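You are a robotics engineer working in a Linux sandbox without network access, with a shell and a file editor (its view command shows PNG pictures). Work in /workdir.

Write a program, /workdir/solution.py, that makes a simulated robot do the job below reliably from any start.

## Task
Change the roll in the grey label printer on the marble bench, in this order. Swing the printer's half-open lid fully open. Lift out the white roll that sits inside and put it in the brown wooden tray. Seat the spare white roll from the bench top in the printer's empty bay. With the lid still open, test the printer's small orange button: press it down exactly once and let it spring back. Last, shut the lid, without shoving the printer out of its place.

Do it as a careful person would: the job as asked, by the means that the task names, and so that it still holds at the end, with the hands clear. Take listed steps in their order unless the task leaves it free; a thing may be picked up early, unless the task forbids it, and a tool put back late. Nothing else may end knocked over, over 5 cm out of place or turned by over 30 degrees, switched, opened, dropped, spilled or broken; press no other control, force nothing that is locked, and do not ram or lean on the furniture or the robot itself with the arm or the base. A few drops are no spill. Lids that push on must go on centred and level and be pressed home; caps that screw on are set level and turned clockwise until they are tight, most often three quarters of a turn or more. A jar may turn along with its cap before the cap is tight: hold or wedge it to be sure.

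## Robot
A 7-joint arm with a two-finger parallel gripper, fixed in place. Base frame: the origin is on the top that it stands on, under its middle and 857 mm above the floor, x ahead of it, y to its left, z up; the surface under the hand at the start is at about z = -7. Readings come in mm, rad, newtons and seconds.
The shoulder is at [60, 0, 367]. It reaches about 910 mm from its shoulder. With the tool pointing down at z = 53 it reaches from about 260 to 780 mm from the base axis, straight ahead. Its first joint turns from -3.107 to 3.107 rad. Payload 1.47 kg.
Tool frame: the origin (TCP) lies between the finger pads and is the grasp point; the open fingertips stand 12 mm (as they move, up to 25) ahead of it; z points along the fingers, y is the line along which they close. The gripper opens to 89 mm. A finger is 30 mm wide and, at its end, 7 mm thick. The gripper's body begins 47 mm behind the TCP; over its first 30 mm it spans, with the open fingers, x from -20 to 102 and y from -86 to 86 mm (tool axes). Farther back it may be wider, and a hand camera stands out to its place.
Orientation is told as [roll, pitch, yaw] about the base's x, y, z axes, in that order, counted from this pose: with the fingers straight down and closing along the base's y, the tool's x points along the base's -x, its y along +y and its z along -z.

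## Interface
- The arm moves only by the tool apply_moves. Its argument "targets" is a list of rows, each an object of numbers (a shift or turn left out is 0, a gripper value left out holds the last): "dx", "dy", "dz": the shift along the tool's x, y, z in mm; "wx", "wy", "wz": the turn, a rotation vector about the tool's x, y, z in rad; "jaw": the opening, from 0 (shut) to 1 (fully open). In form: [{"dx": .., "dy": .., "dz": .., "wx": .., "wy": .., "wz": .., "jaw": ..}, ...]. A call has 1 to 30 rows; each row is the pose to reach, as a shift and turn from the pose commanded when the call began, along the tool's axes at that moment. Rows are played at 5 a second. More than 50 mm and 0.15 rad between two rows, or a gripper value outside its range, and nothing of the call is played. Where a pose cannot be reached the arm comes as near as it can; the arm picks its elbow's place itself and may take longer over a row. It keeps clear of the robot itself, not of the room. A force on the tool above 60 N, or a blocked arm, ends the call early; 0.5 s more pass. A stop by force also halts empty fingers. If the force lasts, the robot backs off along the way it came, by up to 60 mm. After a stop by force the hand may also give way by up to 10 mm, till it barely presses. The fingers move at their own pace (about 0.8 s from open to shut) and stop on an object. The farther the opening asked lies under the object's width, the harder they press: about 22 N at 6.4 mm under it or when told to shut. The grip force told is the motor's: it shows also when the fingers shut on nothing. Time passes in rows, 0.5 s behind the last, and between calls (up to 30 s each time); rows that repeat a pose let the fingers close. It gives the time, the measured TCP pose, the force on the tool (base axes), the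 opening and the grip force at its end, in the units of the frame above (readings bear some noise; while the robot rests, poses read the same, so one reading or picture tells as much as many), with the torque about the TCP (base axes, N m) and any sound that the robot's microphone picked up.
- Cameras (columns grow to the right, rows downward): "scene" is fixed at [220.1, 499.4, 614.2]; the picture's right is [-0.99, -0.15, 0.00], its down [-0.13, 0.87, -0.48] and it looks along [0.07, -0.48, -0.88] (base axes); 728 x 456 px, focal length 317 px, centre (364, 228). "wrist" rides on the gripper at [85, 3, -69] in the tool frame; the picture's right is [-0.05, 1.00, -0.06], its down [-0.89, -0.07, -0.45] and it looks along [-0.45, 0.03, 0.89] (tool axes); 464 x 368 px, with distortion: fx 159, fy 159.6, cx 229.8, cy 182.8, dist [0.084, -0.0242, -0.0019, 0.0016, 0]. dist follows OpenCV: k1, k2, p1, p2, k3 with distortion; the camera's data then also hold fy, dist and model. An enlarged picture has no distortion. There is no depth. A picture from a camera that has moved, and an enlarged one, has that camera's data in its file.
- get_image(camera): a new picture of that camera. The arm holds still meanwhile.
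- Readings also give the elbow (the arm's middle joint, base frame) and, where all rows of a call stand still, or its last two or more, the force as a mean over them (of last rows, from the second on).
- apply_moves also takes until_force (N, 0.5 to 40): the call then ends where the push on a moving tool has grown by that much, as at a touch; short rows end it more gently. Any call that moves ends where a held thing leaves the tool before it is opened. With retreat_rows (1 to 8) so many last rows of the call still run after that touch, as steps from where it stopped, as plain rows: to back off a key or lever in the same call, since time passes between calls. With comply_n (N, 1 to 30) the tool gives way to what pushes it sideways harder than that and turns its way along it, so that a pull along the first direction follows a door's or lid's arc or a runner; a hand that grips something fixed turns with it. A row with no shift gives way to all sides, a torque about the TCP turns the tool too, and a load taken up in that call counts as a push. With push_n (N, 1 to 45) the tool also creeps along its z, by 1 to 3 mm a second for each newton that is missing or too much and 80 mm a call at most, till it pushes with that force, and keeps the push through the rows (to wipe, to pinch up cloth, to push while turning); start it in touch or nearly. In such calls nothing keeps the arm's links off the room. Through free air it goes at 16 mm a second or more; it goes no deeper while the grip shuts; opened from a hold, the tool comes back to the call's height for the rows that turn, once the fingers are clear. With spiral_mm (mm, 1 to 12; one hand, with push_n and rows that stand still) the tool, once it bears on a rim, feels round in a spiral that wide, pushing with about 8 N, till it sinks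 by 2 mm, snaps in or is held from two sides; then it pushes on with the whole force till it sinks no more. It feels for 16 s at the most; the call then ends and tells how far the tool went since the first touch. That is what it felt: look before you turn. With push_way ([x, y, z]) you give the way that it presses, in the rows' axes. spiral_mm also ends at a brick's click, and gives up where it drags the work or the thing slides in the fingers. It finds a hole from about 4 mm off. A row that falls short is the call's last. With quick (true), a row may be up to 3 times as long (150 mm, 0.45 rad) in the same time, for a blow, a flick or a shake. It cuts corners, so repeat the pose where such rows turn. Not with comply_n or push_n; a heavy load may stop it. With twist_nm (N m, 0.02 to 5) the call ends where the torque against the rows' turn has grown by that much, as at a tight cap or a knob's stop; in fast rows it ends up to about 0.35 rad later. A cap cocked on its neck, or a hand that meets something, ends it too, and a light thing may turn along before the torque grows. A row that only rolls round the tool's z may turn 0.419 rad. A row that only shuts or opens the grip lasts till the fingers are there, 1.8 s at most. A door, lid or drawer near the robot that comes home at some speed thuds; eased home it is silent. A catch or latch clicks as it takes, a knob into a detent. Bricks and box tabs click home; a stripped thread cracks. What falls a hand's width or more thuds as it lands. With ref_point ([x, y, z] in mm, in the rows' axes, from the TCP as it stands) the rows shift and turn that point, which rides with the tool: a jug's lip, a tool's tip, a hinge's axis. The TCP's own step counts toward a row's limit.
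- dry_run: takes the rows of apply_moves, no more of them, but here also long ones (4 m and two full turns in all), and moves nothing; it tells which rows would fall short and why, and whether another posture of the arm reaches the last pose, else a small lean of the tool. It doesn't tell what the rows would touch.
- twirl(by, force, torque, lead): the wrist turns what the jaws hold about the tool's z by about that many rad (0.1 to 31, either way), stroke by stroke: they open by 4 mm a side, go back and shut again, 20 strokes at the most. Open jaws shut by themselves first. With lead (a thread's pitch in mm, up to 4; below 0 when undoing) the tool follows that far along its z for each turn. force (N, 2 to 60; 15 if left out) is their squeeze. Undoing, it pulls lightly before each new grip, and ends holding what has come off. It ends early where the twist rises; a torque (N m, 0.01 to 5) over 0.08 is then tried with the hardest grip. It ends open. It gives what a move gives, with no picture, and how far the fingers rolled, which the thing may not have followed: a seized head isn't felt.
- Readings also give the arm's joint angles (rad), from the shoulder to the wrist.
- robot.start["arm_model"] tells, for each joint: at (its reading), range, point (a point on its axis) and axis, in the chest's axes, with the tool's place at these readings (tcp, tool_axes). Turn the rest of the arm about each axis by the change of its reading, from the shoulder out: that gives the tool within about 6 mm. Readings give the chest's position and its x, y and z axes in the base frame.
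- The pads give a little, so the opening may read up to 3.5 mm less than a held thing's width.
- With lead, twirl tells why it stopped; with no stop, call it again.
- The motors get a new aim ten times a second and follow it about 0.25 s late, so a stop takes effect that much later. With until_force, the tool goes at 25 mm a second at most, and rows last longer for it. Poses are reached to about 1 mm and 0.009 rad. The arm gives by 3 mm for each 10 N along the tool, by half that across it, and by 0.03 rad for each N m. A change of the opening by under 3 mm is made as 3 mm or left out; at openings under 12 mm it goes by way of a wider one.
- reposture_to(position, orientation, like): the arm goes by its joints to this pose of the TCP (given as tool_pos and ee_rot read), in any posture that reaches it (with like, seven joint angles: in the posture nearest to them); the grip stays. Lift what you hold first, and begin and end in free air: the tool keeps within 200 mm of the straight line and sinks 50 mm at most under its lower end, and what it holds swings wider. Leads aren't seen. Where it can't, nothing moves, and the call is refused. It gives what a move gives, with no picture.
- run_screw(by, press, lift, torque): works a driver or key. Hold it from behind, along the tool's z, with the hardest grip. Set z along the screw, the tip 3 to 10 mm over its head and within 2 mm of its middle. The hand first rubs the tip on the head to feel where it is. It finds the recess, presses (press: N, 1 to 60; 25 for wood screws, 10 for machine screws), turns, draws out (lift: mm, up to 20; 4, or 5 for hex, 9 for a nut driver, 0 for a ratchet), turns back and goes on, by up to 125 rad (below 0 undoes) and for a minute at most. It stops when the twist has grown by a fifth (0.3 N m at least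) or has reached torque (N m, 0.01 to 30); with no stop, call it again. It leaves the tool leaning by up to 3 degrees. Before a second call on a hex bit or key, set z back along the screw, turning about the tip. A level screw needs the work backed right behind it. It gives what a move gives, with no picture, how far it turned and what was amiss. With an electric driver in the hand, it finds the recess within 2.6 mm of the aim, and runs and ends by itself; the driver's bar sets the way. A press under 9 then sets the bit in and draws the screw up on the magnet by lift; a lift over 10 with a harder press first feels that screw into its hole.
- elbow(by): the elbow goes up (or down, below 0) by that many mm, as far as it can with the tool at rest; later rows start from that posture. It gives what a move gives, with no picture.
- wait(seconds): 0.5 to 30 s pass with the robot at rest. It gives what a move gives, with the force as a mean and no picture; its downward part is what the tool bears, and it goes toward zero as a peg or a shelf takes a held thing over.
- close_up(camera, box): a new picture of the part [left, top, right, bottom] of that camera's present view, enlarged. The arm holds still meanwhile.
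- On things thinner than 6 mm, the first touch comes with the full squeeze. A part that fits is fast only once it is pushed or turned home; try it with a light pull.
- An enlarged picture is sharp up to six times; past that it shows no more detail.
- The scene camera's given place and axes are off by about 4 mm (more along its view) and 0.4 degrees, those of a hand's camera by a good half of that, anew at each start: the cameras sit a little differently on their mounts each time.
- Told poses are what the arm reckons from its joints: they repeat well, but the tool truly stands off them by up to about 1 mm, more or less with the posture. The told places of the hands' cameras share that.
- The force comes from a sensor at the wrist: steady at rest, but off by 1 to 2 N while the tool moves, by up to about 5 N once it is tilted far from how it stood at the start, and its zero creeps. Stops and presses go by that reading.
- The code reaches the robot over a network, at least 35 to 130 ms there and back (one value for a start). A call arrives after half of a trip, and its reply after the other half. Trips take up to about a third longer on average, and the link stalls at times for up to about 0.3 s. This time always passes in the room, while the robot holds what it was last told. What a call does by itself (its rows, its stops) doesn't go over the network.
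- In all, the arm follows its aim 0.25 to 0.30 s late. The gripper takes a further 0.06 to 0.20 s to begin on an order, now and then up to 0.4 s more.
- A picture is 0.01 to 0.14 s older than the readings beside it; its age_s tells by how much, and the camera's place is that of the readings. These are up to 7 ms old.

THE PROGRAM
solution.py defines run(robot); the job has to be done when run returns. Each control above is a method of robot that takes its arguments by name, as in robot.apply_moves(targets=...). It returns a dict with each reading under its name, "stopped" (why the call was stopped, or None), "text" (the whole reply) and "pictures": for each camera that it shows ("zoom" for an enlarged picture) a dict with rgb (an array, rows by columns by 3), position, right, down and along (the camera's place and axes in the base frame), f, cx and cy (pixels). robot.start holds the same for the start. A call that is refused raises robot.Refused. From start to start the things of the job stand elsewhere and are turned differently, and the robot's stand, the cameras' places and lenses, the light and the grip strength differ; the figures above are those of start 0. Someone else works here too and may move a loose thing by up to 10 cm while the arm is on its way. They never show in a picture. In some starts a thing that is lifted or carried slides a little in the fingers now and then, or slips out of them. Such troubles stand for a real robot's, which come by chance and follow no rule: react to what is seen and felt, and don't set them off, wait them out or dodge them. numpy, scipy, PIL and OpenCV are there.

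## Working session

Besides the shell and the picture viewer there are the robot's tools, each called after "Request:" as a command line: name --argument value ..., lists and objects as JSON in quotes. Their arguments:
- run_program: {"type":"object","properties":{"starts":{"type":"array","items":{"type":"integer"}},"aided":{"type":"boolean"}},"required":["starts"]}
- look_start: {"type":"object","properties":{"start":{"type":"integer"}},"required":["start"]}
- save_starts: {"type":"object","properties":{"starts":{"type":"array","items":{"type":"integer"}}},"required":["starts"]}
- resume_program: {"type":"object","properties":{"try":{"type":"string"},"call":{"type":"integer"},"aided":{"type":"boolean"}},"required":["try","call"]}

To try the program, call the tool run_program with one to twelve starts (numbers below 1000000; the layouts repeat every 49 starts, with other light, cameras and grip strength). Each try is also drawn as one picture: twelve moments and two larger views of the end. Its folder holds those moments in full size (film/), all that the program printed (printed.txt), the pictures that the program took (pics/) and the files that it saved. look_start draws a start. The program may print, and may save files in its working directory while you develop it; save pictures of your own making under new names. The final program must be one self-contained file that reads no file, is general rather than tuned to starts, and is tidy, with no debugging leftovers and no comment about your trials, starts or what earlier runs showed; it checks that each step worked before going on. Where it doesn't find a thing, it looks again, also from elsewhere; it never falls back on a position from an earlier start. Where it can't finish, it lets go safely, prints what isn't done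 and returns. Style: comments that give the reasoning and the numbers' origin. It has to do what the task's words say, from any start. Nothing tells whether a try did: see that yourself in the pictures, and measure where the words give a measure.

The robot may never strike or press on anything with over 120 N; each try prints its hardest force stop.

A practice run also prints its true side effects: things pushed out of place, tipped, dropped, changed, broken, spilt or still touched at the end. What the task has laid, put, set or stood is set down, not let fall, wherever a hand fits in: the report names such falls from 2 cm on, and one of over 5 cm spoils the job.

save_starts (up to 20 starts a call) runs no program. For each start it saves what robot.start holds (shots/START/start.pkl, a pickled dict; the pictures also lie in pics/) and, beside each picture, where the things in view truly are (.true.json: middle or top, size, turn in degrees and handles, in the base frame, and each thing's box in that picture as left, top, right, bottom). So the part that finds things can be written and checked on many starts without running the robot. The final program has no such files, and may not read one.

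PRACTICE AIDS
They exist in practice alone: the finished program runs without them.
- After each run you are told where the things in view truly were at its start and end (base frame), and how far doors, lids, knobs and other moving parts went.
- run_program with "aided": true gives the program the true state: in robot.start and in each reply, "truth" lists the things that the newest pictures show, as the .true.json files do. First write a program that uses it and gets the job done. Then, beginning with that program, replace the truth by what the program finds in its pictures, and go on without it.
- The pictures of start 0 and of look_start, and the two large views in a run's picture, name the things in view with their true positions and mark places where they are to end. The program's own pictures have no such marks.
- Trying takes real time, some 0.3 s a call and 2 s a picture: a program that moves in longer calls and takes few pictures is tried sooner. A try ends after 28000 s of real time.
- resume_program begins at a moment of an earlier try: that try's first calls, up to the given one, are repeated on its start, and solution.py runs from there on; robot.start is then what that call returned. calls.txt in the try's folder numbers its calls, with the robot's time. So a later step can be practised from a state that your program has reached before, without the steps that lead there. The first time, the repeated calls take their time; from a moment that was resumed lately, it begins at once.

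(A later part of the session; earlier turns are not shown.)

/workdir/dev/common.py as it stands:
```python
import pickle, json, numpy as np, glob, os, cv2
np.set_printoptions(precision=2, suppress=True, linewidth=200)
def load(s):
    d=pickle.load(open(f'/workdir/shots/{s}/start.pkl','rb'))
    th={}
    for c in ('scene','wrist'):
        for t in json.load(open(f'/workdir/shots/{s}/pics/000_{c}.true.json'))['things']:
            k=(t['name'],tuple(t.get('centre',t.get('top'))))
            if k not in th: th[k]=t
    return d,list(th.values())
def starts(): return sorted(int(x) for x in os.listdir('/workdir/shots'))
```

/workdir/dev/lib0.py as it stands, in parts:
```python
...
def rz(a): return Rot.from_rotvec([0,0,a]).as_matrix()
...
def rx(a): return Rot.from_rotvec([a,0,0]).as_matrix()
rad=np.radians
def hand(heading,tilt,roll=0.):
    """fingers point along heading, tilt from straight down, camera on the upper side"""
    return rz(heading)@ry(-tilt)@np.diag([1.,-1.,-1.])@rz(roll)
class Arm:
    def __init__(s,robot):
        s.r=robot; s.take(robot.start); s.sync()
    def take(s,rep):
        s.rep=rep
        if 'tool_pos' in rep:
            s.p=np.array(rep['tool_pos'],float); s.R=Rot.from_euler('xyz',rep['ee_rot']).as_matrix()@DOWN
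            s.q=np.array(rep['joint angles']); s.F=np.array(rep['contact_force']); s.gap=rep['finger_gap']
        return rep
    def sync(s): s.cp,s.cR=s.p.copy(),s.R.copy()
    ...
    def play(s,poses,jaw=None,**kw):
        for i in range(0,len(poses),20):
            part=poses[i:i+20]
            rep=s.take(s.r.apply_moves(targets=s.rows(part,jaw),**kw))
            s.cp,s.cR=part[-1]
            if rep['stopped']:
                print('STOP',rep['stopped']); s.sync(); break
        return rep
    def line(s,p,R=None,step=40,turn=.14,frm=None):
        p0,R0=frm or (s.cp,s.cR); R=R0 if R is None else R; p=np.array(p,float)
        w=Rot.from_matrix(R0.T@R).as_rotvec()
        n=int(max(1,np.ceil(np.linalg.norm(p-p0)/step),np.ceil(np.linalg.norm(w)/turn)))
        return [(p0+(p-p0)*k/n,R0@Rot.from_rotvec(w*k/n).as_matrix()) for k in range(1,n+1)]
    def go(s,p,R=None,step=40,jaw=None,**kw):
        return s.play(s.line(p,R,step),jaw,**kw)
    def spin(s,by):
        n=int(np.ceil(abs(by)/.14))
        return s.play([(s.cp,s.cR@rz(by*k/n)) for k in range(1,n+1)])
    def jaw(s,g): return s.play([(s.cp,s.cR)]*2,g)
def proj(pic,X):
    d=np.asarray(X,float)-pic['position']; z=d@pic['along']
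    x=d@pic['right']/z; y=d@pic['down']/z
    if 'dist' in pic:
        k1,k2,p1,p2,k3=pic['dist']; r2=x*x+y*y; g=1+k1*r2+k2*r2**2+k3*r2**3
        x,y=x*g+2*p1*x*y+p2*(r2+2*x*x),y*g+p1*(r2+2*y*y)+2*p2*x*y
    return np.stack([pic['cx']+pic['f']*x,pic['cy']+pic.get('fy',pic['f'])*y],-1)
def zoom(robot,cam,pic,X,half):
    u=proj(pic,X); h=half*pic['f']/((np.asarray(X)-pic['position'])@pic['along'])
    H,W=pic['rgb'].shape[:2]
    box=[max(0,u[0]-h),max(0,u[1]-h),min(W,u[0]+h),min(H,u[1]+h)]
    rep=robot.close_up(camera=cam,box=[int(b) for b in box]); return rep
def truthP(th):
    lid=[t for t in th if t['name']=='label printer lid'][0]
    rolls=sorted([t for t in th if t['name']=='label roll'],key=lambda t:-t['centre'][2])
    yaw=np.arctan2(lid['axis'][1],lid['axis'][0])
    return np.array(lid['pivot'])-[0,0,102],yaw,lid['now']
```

```bash
cd /workdir/runs/004_start0; ls . pics film; cat calls.txt | cut -c1-200; grep -v "^chest" printed.txt | cut -c1-600 | head -90
```

```text
.:
calls.txt
film
film.png
pics
printed.txt
solution.py

film:
00_0s.png
01_0s.png
02_7s.png
03_7s.png
04_7s.png
05_13s.png
06_13s.png
07_19s.png
08_19s.png
09_19s.png
10_19s.png
11_19s.png

pics:
000_scene.json
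000_scene.png
000_wrist.json
000_wrist.png
001_zoom.json
001_zoom.png
007_wrist.json
007_wrist.png
008_zoom.json
008_zoom.png
009_zoom.json
009_zoom.png
012_wrist.json
012_wrist.png
013_zoom.json
013_zoom.png
014_zoom.json
014_zoom.png
016_zoom.json
016_zoom.png
018_zoom.json
018_zoom.png
021_zoom.json
021_zoom.png
1 0.1 s close_up
2 1.9 s apply_moves
3 6.6 s apply_moves
4 8.1 s apply_moves
5 10.6 s apply_moves
6 10.7 s get_image
7 10.8 s close_up
8 11.0 s close_up
9 13.4 s apply_moves
10 13.5 s get_image
11 13.7 s close_up
12 13.8 s close_up
13 16.0 s apply_moves
14 16.1 s close_up
15 17.4 s apply_moves
16 17.5 s close_up
17 19.1 s apply_moves
18 19.3 s close_up
19 19.4 s dry_run
[{'name': 'label printer lid', 'centre': [628.0, 25.0, 142.0], 'handles': [[599.0, 60.0, 189.0]], 'moves': 'turns', 'axis': [0.77, 0.64, 0.0], 'pivot': [650.0, -1.0, 95.0], 'now': 47.3, 'shut_open': [0.0, 105.0]}, {'name': 'label roll', 'centre': [614.0, 42.0, 44.0], 'size': [60.0, 60.0, 50.0], 'yaw': -141.0, 'tilt': 0, 'foot_top_z': [19.0, 69.0]}, {'name': 'amenity tray', 'top': [493.0, 483.0, -1.0], 'size': [221.0, 157.0], 'yaw': -152.0}, {'name': 'label roll', 'centre': [619.0, 280.0, 18.0], 'size': [60.0, 60.0, 50.0], 'yaw': 30.0, 'tilt': 0, 'foot_top_z': [-7.0, 43.0]}, {'name': 'print but
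3.56 times; it has an f, cx and cy of its own
{'position': array([220.1, 499.4, 614.2]), 'right': array([-0.99, -0.15,  0.  ]), 'down': array([-0.13,  0.87, -0.48]), 'along': array([ 0.07, -0.48, -0.88]), 'f': 1130.2, 'cx': 859.2, 'cy': 495.2, 'age_s': 0.044, 'rgb': (456, 728, 3)} dict_keys(['stopped', 'text', '3.56 times; it has an f, cx and cy of its own', 'truth', 'pictures'])
time_s: 1.9
tool_pos: [381.5, 165.5, 322.9]
ee_rot: [0.0, 0.0, 0.0]
contact_force: [0.0, -0.1, 0.0]
wrist_torque: [0.0, 0.01, 0.0]
finger_gap: 88.8
finger_force: 0.0
joint angles: [0.62, -0.363, -0.131, 2.412, -0.051, 1.091, -2.621]
elbow: [18.8, -38.1, 659.0]
joints allow a turn about the tool's z of: [6.109, -0.524]
time_s: 8.1
tool_pos: [381.0, 165.9, 323.5]
ee_rot: [-0.002, 0.0, 3.062]
contact_force: [0.0, -0.2, -0.2]
wrist_torque: [0.03, 0.01, 0.0]
finger_gap: 88.8
finger_force: 0.0
joint angles: [0.129, -0.38, 0.316, 2.41, 0.133, 1.098, 0.443]
elbow: [-4.0, 8.0, 658.0]
joints allow a turn about the tool's z of: [2.793, -3.665]
time_s: 10.6
tool_pos: [484.2, 199.6, 213.5]
ee_rot: [-0.002, 0.957, 2.262]
contact_force: [-1.4, -2.3, -1.9]
wrist_torque: [0.09, -0.27, 0.3]
finger_gap: 88.8
finger_force: 0.0
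joint angles: [0.007, 0.473, 0.897, 2.162, -1.312, 1.45, 2.531]
elbow: [221.9, 42.1, 612.9]
joints allow a turn about the tool's z of: [0.524, -5.585]
taken
2.54 times; it has an f, cx and cy of its own
{'position': array([476.4, 202.9, 323.2]), 'right': array([-0.82, -0.57, -0.01]), 'down': array([-0.5 ,  0.72, -0.47]), 'along': array([ 0.28, -0.38, -0.88]), 'f': 404.0, 'cx': 254.8, 'cy': 242.5, 'age_s': 0.051, 'rgb': (374, 464, 3)}
time_s: 13.4
tool_pos: [475.3, 67.2, 170.7]
ee_rot: [-0.246, 1.216, 2.981]
contact_force: [-0.7, -1.9, -3.9]
wrist_torque: [0.22, -0.6, 0.25]
finger_gap: 88.8
finger_force: 0.0
joint angles: [-0.77, 0.192, 0.906, 2.878, -3.056, 1.093, 3.058]
elbow: [152.0, -30.8, 647.9]
out of reach, approached as far as the arm can: row 8 (row 8: joint 5, 7 at its end (1 is at the shoulder); short by 15.0 mm and 0.105 rad)
joints allow a turn about the tool's z of: [0.0, -6.109]
time_s: 16.0
tool_pos: [536.6, 259.5, 327.2]
ee_rot: [-0.169, 1.047, 3.063]
contact_force: [-0.5, -1.3, -3.6]
wrist_torque: [0.21, -0.52, 0.17]
finger_gap: 88.8
finger_force: 0.0
joint angles: [-1.372, 0.157, 1.958, 2.377, -1.995, 0.536, 2.262]
elbow: [113.0, -15.8, 659.9]
joints allow a turn about the tool's z of: [1.745, -5.236]
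time_s: 17.4
tool_pos: [536.5, 259.4, 327.1]
ee_rot: [-0.171, 1.049, 3.063]
contact_force: [-0.4, -1.6, -3.5]
mean force: [-0.42, -1.54, -3.62]
wrist_torque: [0.23, -0.49, 0.2]
finger_gap: 72.0
finger_force: 0.1
joint angles: [-1.372, 0.159, 1.958, 2.377, -2.0, 0.536, 2.265]
elbow: [113.0, -15.8, 659.9]
joints allow a turn about the tool's z of: [1.745, -5.236]
time_s: 19.1
tool_pos: [536.5, 259.3, 327.0]
ee_rot: [-0.171, 1.049, 3.061]
contact_force: [-0.5, -1.5, -3.4]
mean force: [-0.43, -1.51, -3.59]
wrist_torque: [0.22, -0.5, 0.18]
finger_gap: 0.0
finger_force: 17.5
joint angles: [-1.372, 0.157, 1.958, 2.377, -2.0, 0.536, 2.265]
elbow: [113.0, -15.8, 659.9]
joints allow a turn about the tool's z of: [1.745, -5.236]
{'stopped': None, 'text': 'would fall short: row 2 (row 2: joint 3 at its end (1 is at the shoulder); short by 303.0 mm and 0.0 rad; no clear posture reaches the last pose from here)', 'would fall short': 'row 2 (row 2: joint 3 at its end (1 is at the shoulder); short by 303.0 mm and 0.0 rad; no clear posture reaches the last pose from here)', 'truth': [{'name': 'label printer lid', 'centre': [628.0, 25.0, 142.0], 'handles': [[599.0, 60.0, 189.0]], 'moves': 'turns', 'axis': [0.77, 0.64, 0.0], 'pivot': [650.0, -1.0, 95.0], 'now': 47.3, 'shut_open': [0.0, 105.0]}, {'name': 'label roll', 'centre'
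```

View /workdir/runs/004_start0/film.png

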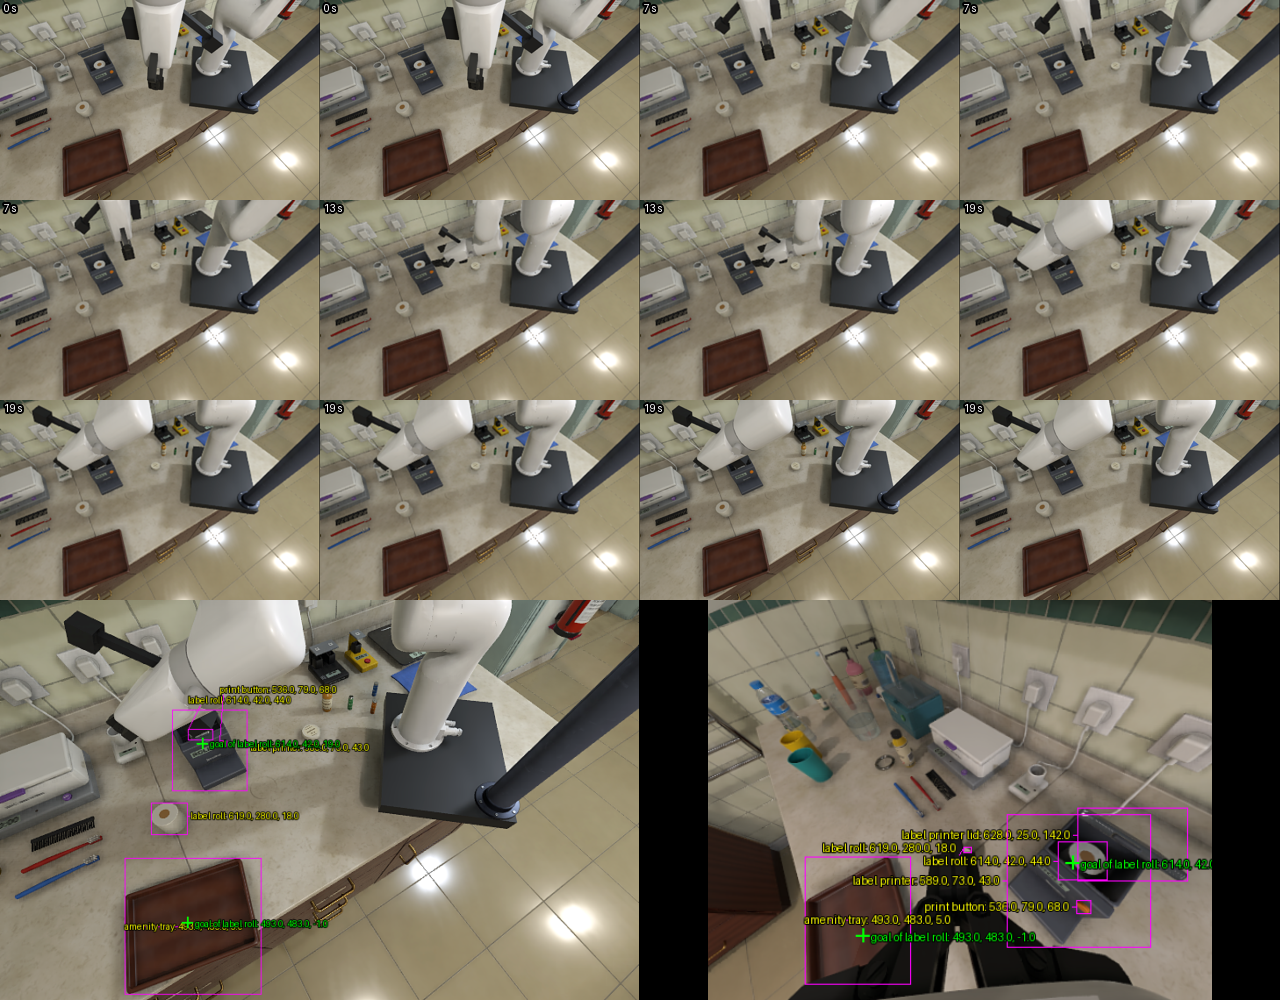

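```bash
cd /workdir; cat > dev/sheet.py <<'E'
import sys,cv2,numpy as np
out=sys.argv[1]; cols=int(sys.argv[2]); sc=float(sys.argv[3]); fs=sys.argv[4:]
ims=[cv2.imread(f) for f in fs]
ims=[cv2.resize(i,None,fx=sc,fy=sc,interpolation=cv2.INTER_CUBIC if sc>1 else cv2.INTER_AREA) for i in ims]
for i,f in zip(ims,fs): cv2.putText(i,f.split('/')[-1][:-4],(4,14),0,.5,(0,0,255),1)
rows=[]
for j in range(0,len(ims),cols):
    r=ims[j:j+cols]; H=max(i.shape[0] for i in r)
    rows.append(np.hstack([np.pad(i,((0,H-i.shape[0]),(0,0),(0,0))) for i in r]))
W=max(r.shape[1] for r in rows)
cv2.imwrite('/workdir/pics/'+out+'.png',np.vstack([np.pad(r,((0,0),(0,W-r.shape[1]),(0,0))) for r in rows]))
E
cd runs/004_start0/pics; python3 /workdir/dev/sheet.py a1 2 1.3 001_zoom.png 008_zoom.png 009_zoom.png 013_zoom.png 014_zoom.png 007_wrist.png
```

```text
(no output)
```

View /workdir/pics/a1.png

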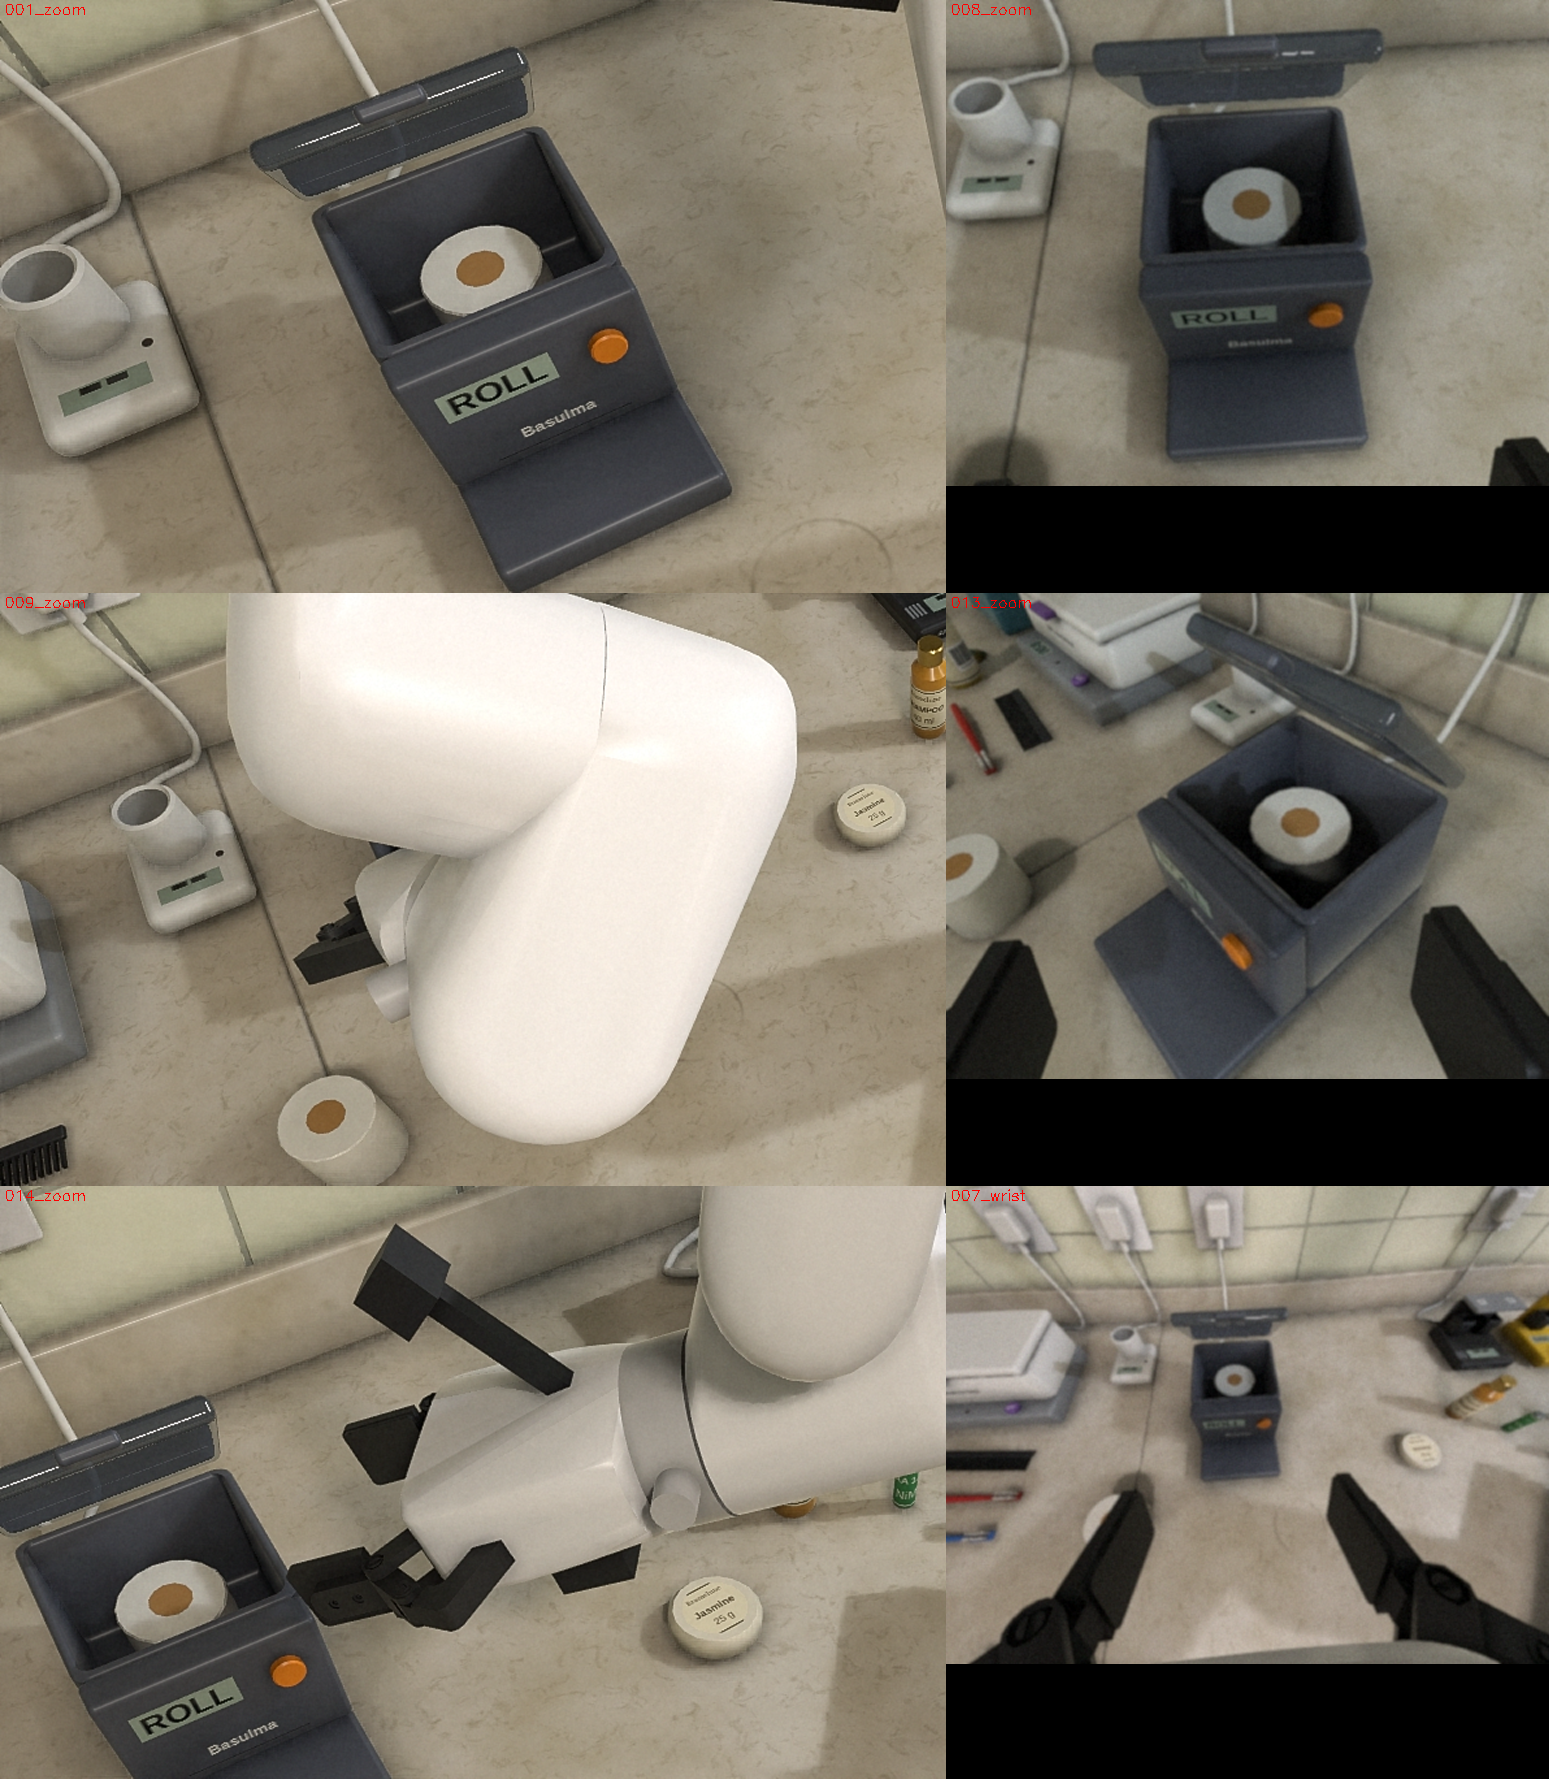

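```bash
cd /workdir/dev; cat >> common.py <<'E'
def loadpic(f):
    f=f[:-4] if f.endswith('.png') else f
    j=json.load(open(f+'.json')); j={k:(np.array(v,float) if isinstance(v,list) else v) for k,v in j.items()}
    j['rgb']=cv2.imread(f+'.png')[:,:,::-1].copy(); return j
E
cat > ov.py <<'E'
from common import *
from lib0 import proj,rz,rx
o=np.array([649.6,-1.2,-7.]); yaw=np.radians(39.5)
P=lambda X:o+np.asarray(X,float)@rz(yaw).T
def box(x0,x1,y0,y1,z0,z1):
    c=np.array([[x,y,z] for x in(x0,x1) for y in (y0,y1) for z in (z0,z1)],float)
    return [(c[i],c[j]) for i in range(8) for j in range(i) if bin(i^j).count('1')==1]
def circ(c,r,u,v):
    t=np.linspace(0,2*np.pi,25); p=np.array(c)+r*(np.outer(np.cos(t),u)+np.outer(np.sin(t),v)); return list(zip(p[:-1],p[1:]))
E=box(-60,60,1,111,22,100)+box(-60,60,111,131,22,100)+box(-60,60,1,191,0,22)+box(-54,54,7,105,99.9,100)+circ((0,56,76),30,(1,0,0),(0,1,0))+circ((0,56,76),12,(1,0,0),(0,1,0))+circ((-36,137,75),9,(1,0,0),(0,0,1))+box(-10,45,131,131.1,65,85)
L=box(-60,60,1,115,0,10)+box(-15,15,115,127,2,8)
Rl=rx(np.radians(47.3)); L=[(Rl@a+[0,0,102],Rl@b+[0,0,102]) for a,b in L]
out=[]
for n,sc in (('001',2),('008',2.5),('013',2.5)):
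    pic=loadpic(f'/workdir/runs/004_start0/pics/{n}_zoom')
    hsv=cv2.cvtColor(pic['rgb'],cv2.COLOR_RGB2HSV)
    u=proj(pic,P((0,56,76)))
    m=((hsv[...,1]>90)&(hsv[...,0]<25)&(hsv[...,0]>8)&(hsv[...,2]>60)).astype(np.uint8); k,l,st,c=cv2.connectedComponentsWithStats(m)
    c=c[st[:,4]>200]; d=c[np.argmin(np.linalg.norm(c-u,axis=1))]-u; print(d)
    im=cv2.resize(pic['rgb'][:,:,::-1],None,fx=sc,fy=sc,interpolation=cv2.INTER_CUBIC); im=(255*(im/255.)**.7).astype(np.uint8)
    for a,b in E+L:
        p,q=[tuple(int(round(v*16)) for v in (proj(pic,P(x))+d+.5)*sc-.5) for x in(a,b)]
        cv2.line(im,p,q,(0,255,0),1,cv2.LINE_AA,4)
    cx=int((u[0]+(20 if n=='001' else 0))*sc); out.append(im[:912,max(0,cx-400):cx+370])
cv2.imwrite('/workdir/pics/a2.png',np.hstack(out))
E
python3 ov.py
```

```text
[12.95 -3.88]
[ 2.83 -3.47]
[ 3.91 -0.9 ]
```

View /workdir/pics/a2.png

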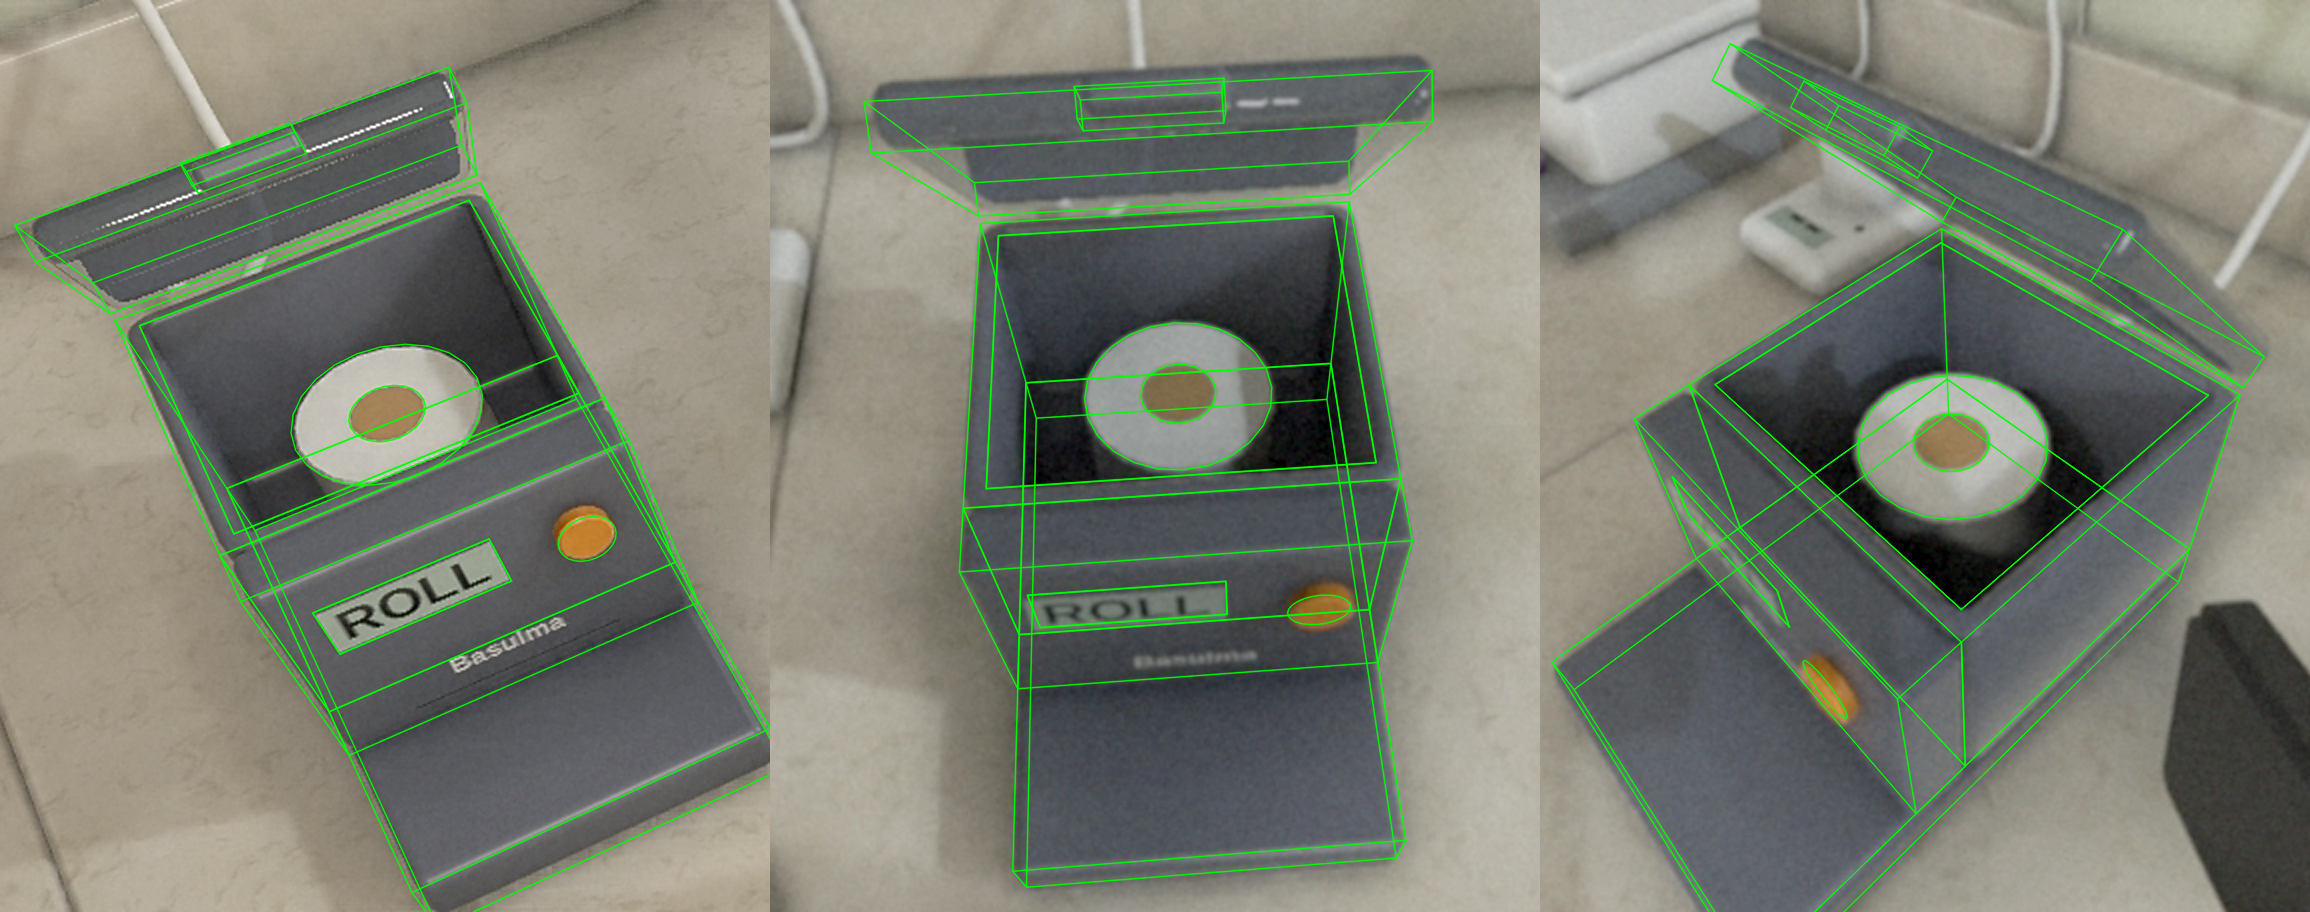

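```bash
cd /workdir; python3 - <<'E'
s=open('dev/lib0.py').read()
s=s.replace("""            if rep['stopped']:
                print('STOP',rep['stopped']); s.sync(); break""","""            extra=[l for l in rep['text'].split('\\n') if l.split(':')[0] not in KNOWN]
            if extra: print('   >>',extra)
            if rep['stopped'] or 'out of reach' in rep['text']:
                print('STOP',rep['stopped']); s.sync(); break""")
s=s.replace("class Arm:","KNOWN=('time_s','tool_pos','ee_rot','contact_force','wrist_torque','finger_gap','finger_force','joint angles','elbow','chest position','chest axes','mean force',\"joints allow a turn about the tool's z of\")\ndef ahead(g): return np.sqrt(55**2-(g/2-9)**2)-30\nclass Arm:")
open('dev/lib0.py','w').write(s)
E
cat > dev/e2.py <<'E'
def run(robot):
    a=Arm(robot); th=robot.start['truth']
    o,yaw,ang=truthP(th); Rp=rz(yaw); P=lambda x,y,z:o+Rp@np.array([x,y,z],float)
    def log(t): print(t,'tcp',Rp.T@(a.p-o),'err',Rp.T@(a.p-a.cp),'F',Rp.T@a.F,'gap',a.gap,'q',a.q,[ (t['now']) for t in a.rep.get('truth',[]) if 'now' in t],list(a.rep['pictures']))
    sc=robot.start['pictures']['scene']
    a.go(P(-100,300,330),jaw=0); a.spin(0.6-a.q[6])
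    h=yaw-np.pi/2
    R=hand(h,rad(50)); corner=R@np.array([15,0,25.])
    L=lambda ang,r,t:P(0,0,102)+Rp@rx(rad(ang))@np.array([0,r,t])
    a.go(L(ang-12,190,0)-corner,R); log('pre')
    a.go(L(ang-12,105,0)-corner); log('under')
    for an in np.arange(ang-6,100,6):
        a.go(L(an,105,0)-corner,step=5); log('lid %.1f'%an)
    for an in np.arange(100,109,1):
        a.go(L(an,105,0)-corner,step=5); log('lid %.1f'%an)
    a.go(P(0,80,230)); log('back'); print(robot.get_image(camera='wrist')['truth'])
    R=hand(h,rad(33)); a.go(P(0,60,150),R)
    w=robot.get_image(camera='wrist')
    for g in (82,76,70,66):
        a.jaw(g); a.go(P(0,60,125)); log('over')
        a.go(P(0,60,65),step=5,until_force=3); log('down %d'%g)
        robot.get_image(camera='wrist'); zoom(robot,'scene',sc,P(0,60,110),90)
        a.go(P(0,60,125))
E
cat dev/lib0.py dev/e2.py > solution.py
```

```text
(no output)
```

Request:
run_program --starts '[0]' --aided true

```text
start 0: the program ran to its end; ended at 62 s after 52 calls; force stops 0; side effects: none; picture: runs/005_start0/film.png
truly, at the start (base frame, mm): label printer lid middle [628.0, 25.0, 142.0], turned to 47.3 degrees (shut 0.0, open 105.0); label roll middle [614.0, 42.0, 44.0], turned -141.0 degrees; amenity tray top [493.0, 483.0, -1.0], turned -152.0 degrees; label roll middle [619.0, 280.0, 18.0], turned 30.0 degrees; print button middle [536.0, 79.0, 68.0], slid to -0.0 (shut 0.0, open 3.0)
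truly, at the end (base frame, mm): label printer lid middle [663.0, -19.0, 149.0], turned to 105.0 degrees (shut 0.0, open 105.0); label roll middle [615.0, 41.0, 44.0], turned -141.0 degrees; amenity tray top [493.0, 483.0, -1.0], turned -152.0 degrees; label roll middle [619.0, 280.0, 18.0], turned 30.0 degrees; label printer bay top [615.0, 40.0, 19.0], turned -141.0 degrees; print button middle [538.0, 79.0, 68.0], slid to -0.0 (shut 0.0, open 3.0); label printer middle [590.0, 72.0, 43.0], turned -141.0 degrees; label printer cord middle [725.0, -66.0, 40.0]; label printer plug middle [779.0, -143.0, 163.0], turned -141.0 degrees; toothbrush charger middle [833.0, 82.0, 24.0], turned -141.0 degrees; toothbrush charger plug middle [903.0, -42.0, 163.0], turned -141.0 degrees; toothbrush charger cord middle [896.0, -8.0, 30.0]; wrapped jasmine soap middle [333.0, -49.0, 2.0], turned -136.0 degrees; steriliser box start button middle [884.0, 265.0, 28.0], slid to -0.0 (shut 0.0, open 3.0); mini shampoo bottle middle [302.0, -158.0, 36.0], turned 169.0 degrees; steriliser box plug middle [1026.0, 60.0, 163.0], turned -141.0 degrees
truly, parts that move: label printer lid turns from 0 (shut) to 105 (open) degrees: 47.3 at the start, 47.3 to 105 on the way, 105 at the end; print button slides from 0 (shut) to 3 (open) mm: -0 at the start, -0 to -0 on the way, -0 at the end; steriliser box start button slides from 0 (shut) to 3 (open) mm: -0 at the start, -0 to -0 on the way, -0 at the end; steriliser box lid turns from 0 (shut) to 105 (open) degrees: -0 at the start, -0 to -0 on the way, -0 at the end
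foot_top_z': [143.0, 183.0]}]
over tcp [  0.06  60.15 124.7 ] err [ 0.06  0.15 -0.3 ] F [-1.37 -0.55 -0.2 ] gap 82.1 q [-0.33  0.62  0.59  2.03 -1.4   0.82  2.15] [105.0, -0.0, -0.0] []
   >> ["stopped in row 5: the force on the tool changed by as much as was asked; the commanded pose now lies on the row's line, as far along as the tool got"]
STOP stopped in row 5: the force on the tool changed by as much as was asked; the commanded pose now lies on the row's line, as far along as the tool got
down 82 tcp [  0.54  60.41 108.4 ] err [0. 0. 0.] F [-1.46 -0.35 -0.2 ] gap 82.3 q [-0.3   0.66  0.56  2.01 -1.44  0.81  2.19] [105.0, -0.0, -0.0] []
over tcp [ -1.24  59.68 124.3 ] err [-1.24 -0.32 -0.7 ] F [-1.79 -0.59 -0.7 ] gap 75.9 q [-0.32  0.62  0.58  2.03 -1.4   0.81  2.15] [105.0, -0.0, -0.0] []
   >> ["stopped in row 10: the force on the tool changed by as much as was asked; the commanded pose now lies on the row's line, as far along as the tool got"]
STOP stopped in row 10: the force on the tool changed by as much as was asked; the commanded pose now lies on the row's line, as far along as the tool got
down 76 tcp [ 0.45 59.83 86.  ] err [0. 0. 0.] F [-0.4 -1.1 -0.3] gap 75.7 q [-0.27  0.71  0.52  1.99 -1.48  0.8   2.23] [105.0, -0.0, -0.0] []
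over tcp [ -1.45  59.59 125.  ] err [-1.45 -0.41  0.  ] F [-1.75 -0.23 -0.7 ] gap 69.9 q [-0.3   0.61  0.56  2.03 -1.39  0.8   2.15] [105.0, -0.0, -0.0] []
   >> ["stopped in row 11: the force on the tool changed by as much as was asked; the commanded pose now lies on the row's line, as far along as the tool got"]
STOP stopped in row 11: the force on the tool changed by as much as was asked; the commanded pose now lies on the row's line, as far along as the tool got
down 70 tcp [-0.09 60.28 82.1 ] err [0. 0. 0.] F [-0.02 -0.5  -0.4 ] gap 69.9 q [-0.26  0.72  0.5   1.99 -1.48  0.79  2.24] [105.0, -0.0, -0.0] []
over tcp [ -1.59  59.57 125.  ] err [-1.59 -0.43  0.  ] F [-1.46 -0.35 -0.8 ] gap 66.0 q [-0.29  0.6   0.54  2.03 -1.38  0.79  2.15] [105.0, -0.0, -0.0] []
   >> ["stopped in row 11: the force on the tool changed by as much as was asked; the commanded pose now lies on the row's line, as far along as the tool got"]
STOP stopped in row 11: the force on the tool changed by as much as was asked; the commanded pose now lies on the row's line, as far along as the tool got
down 66 tcp [-0.15 59.42 81.4 ] err [0. 0. 0.] F [-0.56 -0.83 -0.5 ] gap 66.0 q [-0.24  0.71  0.48  1.99 -1.48  0.77  2.24] [105.0, -0.0, -0.0] []
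```

```bash
cd /workdir/runs/005_start0; cut -c1-220 printed.txt | head -30; ls pics | grep png; cd pics; python3 /workdir/dev/sheet.py a1 2 1.3 $(ls *.png | tail -n 6)
```

```text
pre tcp [  0.34 184.23 216.3 ] err [ 0.34  0.37 -0.07] F [-2.16 -0.41 -1.1 ] gap 0.0 q [-0.1   0.37  0.75  2.2  -1.33  1.18  2.4 ] [47.3, -0.0, -0.0] []
under tcp [ -0.06 115.39 167.9 ] err [-0.06  0.9   0.65] F [-2.57 -0.59 -1.8 ] gap 0.0 q [-0.14  0.51  0.62  2.15 -1.52  1.1   2.44] [47.3, -0.0, -0.0] []
lid 41.3 tcp [ -0.34 107.69 176.1 ] err [-0.34  0.02  0.22] F [-2.44 -0.44 -2.  ] gap 0.0 q [-0.15  0.49  0.62  2.15 -1.51  1.09  2.41] [47.3, -0.0, -0.0] []
lid 47.3 tcp [ -0.18  99.75 183.7 ] err [-0.18 -0.25 -0.05] F [-2.59 -0.45 -1.8 ] gap 0.0 q [-0.17  0.48  0.62  2.14 -1.51  1.07  2.38] [47.4, -0.0, -0.0] []
lid 53.3 tcp [  0.07  91.61 191.1 ] err [0.07 0.07 0.33] F [-1.69 -0.16 -2.7 ] gap 0.0 q [-0.18  0.46  0.62  2.14 -1.5   1.06  2.36] [53.3, -0.0, -0.0] []
lid 59.3 tcp [ -0.55  82.25 196.7 ] err [-0.55 -0.15 -0.16] F [-2.31  0.36 -1.1 ] gap 0.0 q [-0.2   0.45  0.61  2.13 -1.5   1.04  2.34] [59.2, -0.0, -0.0] []
lid 65.3 tcp [ -0.2   72.98 201.7 ] err [-0.2   0.31 -0.27] F [-2.74  0.46 -2.5 ] gap 0.0 q [-0.21  0.45  0.61  2.12 -1.5   1.03  2.31] [64.9, -0.0, -0.0] []
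lid 71.3 tcp [  0.25  62.73 206.  ] err [ 0.25  0.27 -0.04] F [-2.37  0.28 -1.7 ] gap 0.0 q [-0.22  0.44  0.6   2.11 -1.5   1.02  2.29] [71.2, -0.0, -0.0, -0.0] []
lid 77.3 tcp [ -0.12  52.11 209.1 ] err [-0.12  0.23  0.09] F [-1.69  0.63 -2.4 ] gap 0.0 q [-0.23  0.44  0.59  2.1  -1.5   1.    2.27] [77.2, -0.0, -0.0, -0.0] []
lid 83.3 tcp [ -0.31  41.09 211.  ] err [-0.31  0.04  0.14] F [-2.37  0.28 -1.9 ] gap 0.0 q [-0.24  0.45  0.58  2.08 -1.51  0.99  2.26] [83.3, -0.0, -0.0] []
lid 89.3 tcp [  0.29  30.7  211.7 ] err [0.29 0.63 0.13] F [-1.97  0.6  -1.6 ] gap 0.0 q [-0.26  0.46  0.56  2.07 -1.52  0.98  2.24] [88.9, -0.0, -0.0] []
lid 95.3 tcp [ -0.05  19.81 211.4 ] err [-0.05  0.71  0.27] F [-2.27 -0.07 -1.7 ] gap 0.0 q [-0.26  0.47  0.55  2.05 -1.53  0.96  2.23] [94.9, -0.0, -0.0] []
lid 100.0 tcp [ -0.23  10.99 210.2 ] err [-0.23  0.43  0.22] F [-1.65  0.2  -1.2 ] gap 0.0 q [-0.27  0.48  0.55  2.04 -1.54  0.95  2.22] [99.7, -0.0, -0.0] []
lid 101.0 tcp [ -0.32   8.85 209.6 ] err [-0.32  0.09 -0.05] F [-2.69 -0.11 -1.7 ] gap 0.0 q [-0.27  0.48  0.54  2.03 -1.54  0.95  2.22] [100.8, -0.0, -0.0] []
lid 102.0 tcp [  0.17   7.4  209.6 ] err [0.17 0.44 0.32] F [-2.54  0.55 -1.8 ] gap 0.0 q [-0.27  0.48  0.54  2.03 -1.54  0.95  2.22] [101.6, -0.0, -0.0] []
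lid 103.0 tcp [ -0.21   5.38 209.2 ] err [-0.21  0.2   0.31] F [-2.29  0.21 -0.9 ] gap 0.0 q [-0.27  0.49  0.54  2.03 -1.55  0.95  2.22] [102.8, -0.0, -0.0] []
lid 104.0 tcp [ -0.18   3.53 208.5 ] err [-0.18  0.14  0.04] F [-1.84  0.75 -2.  ] gap 0.0 q [-0.28  0.49  0.54  2.02 -1.55  0.94  2.22] [103.8, -0.0, -0.0] []
lid 105.0 tcp [  0.09   2.14 207.9 ] err [ 0.09  0.52 -0.1 ] F [-2.36  0.14 -1.3 ] gap 0.0 q [-0.27  0.49  0.53  2.02 -1.55  0.95  2.22] [104.7, -0.0, -0.0] []
lid 106.0 tcp [  0.31   0.53 207.8 ] err [0.31 0.67 0.29] F [-1.86  0.89 -0.8 ] gap 0.0 q [-0.3   0.5   0.56  2.02 -1.56  0.95  2.22] [105.0, -0.0, -0.0] []
lid 107.0 tcp [  0.23  -0.97 207.5 ] err [0.23 0.93 0.51] F [-1.87  1.82  0.5 ] gap 0.0 q [-0.3   0.5   0.56  2.01 -1.56  0.95  2.22] [105.0, -0.0, -0.0] []
lid 108.0 tcp [  0.34  -2.88 207.3 ] err [0.34 0.77 0.86] F [-2.    1.66  1.2 ] gap 0.0 q [-0.3   0.51  0.56  2.01 -1.57  0.95  2.21] [105.0, -0.0, -0.0] []
back tcp [ -0.96  79.73 229.7 ] err [-0.96 -0.27 -0.3 ] F [-1.47 -0.99 -1.6 ] gap 0.0 q [-0.23  0.37  0.64  2.14 -1.43  1.03  2.26] [105.0, -0.0, -0.0] []
[{'name': 'label printer lid', 'centre': [664.0, -19.0, 149.0], 'handles': [[674.0, -31.0, 213.0]], 'moves': 'turns', 'axis': [0.78, 0.63, 0.0], 'pivot': [651.0, -3.0, 95.0], 'now': 105.0, 'shut_open': [0.0, 105.0]}, {'n
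over tcp [  0.06  60.15 124.7 ] err [ 0.06  0.15 -0.3 ] F [-1.37 -0.55 -0.2 ] gap 82.1 q [-0.33  0.62  0.59  2.03 -1.4   0.82  2.15] [105.0, -0.0, -0.0] []
   >> ["stopped in row 5: the force on the tool changed by as much as was asked; the commanded pose now lies on the row's line, as far along as the tool got"]
STOP stopped in row 5: the force on the tool changed by as much as was asked; the commanded pose now lies on the row's line, as far along as the tool got
down 82 tcp [  0.54  60.41 108.4 ] err [0. 0. 0.] F [-1.46 -0.35 -0.2 ] gap 82.3 q [-0.3   0.66  0.56  2.01 -1.44  0.81  2.19] [105.0, -0.0, -0.0] []
over tcp [ -1.24  59.68 124.3 ] err [-1.24 -0.32 -0.7 ] F [-1.79 -0.59 -0.7 ] gap 75.9 q [-0.32  0.62  0.58  2.03 -1.4   0.81  2.15] [105.0, -0.0, -0.0] []
   >> ["stopped in row 10: the force on the tool changed by as much as was asked; the commanded pose now lies on the row's line, as far along as the tool got"]
STOP stopped in row 10: the force on the tool changed by as much as was asked; the commanded pose now lies on the row's line, as far along as the tool got
000_scene.png
000_wrist.png
032_wrist.png
034_wrist.png
039_wrist.png
040_zoom.png
046_wrist.png
047_zoom.png
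053_wrist.png
054_zoom.png
060_wrist.png
062_zoom.png
```

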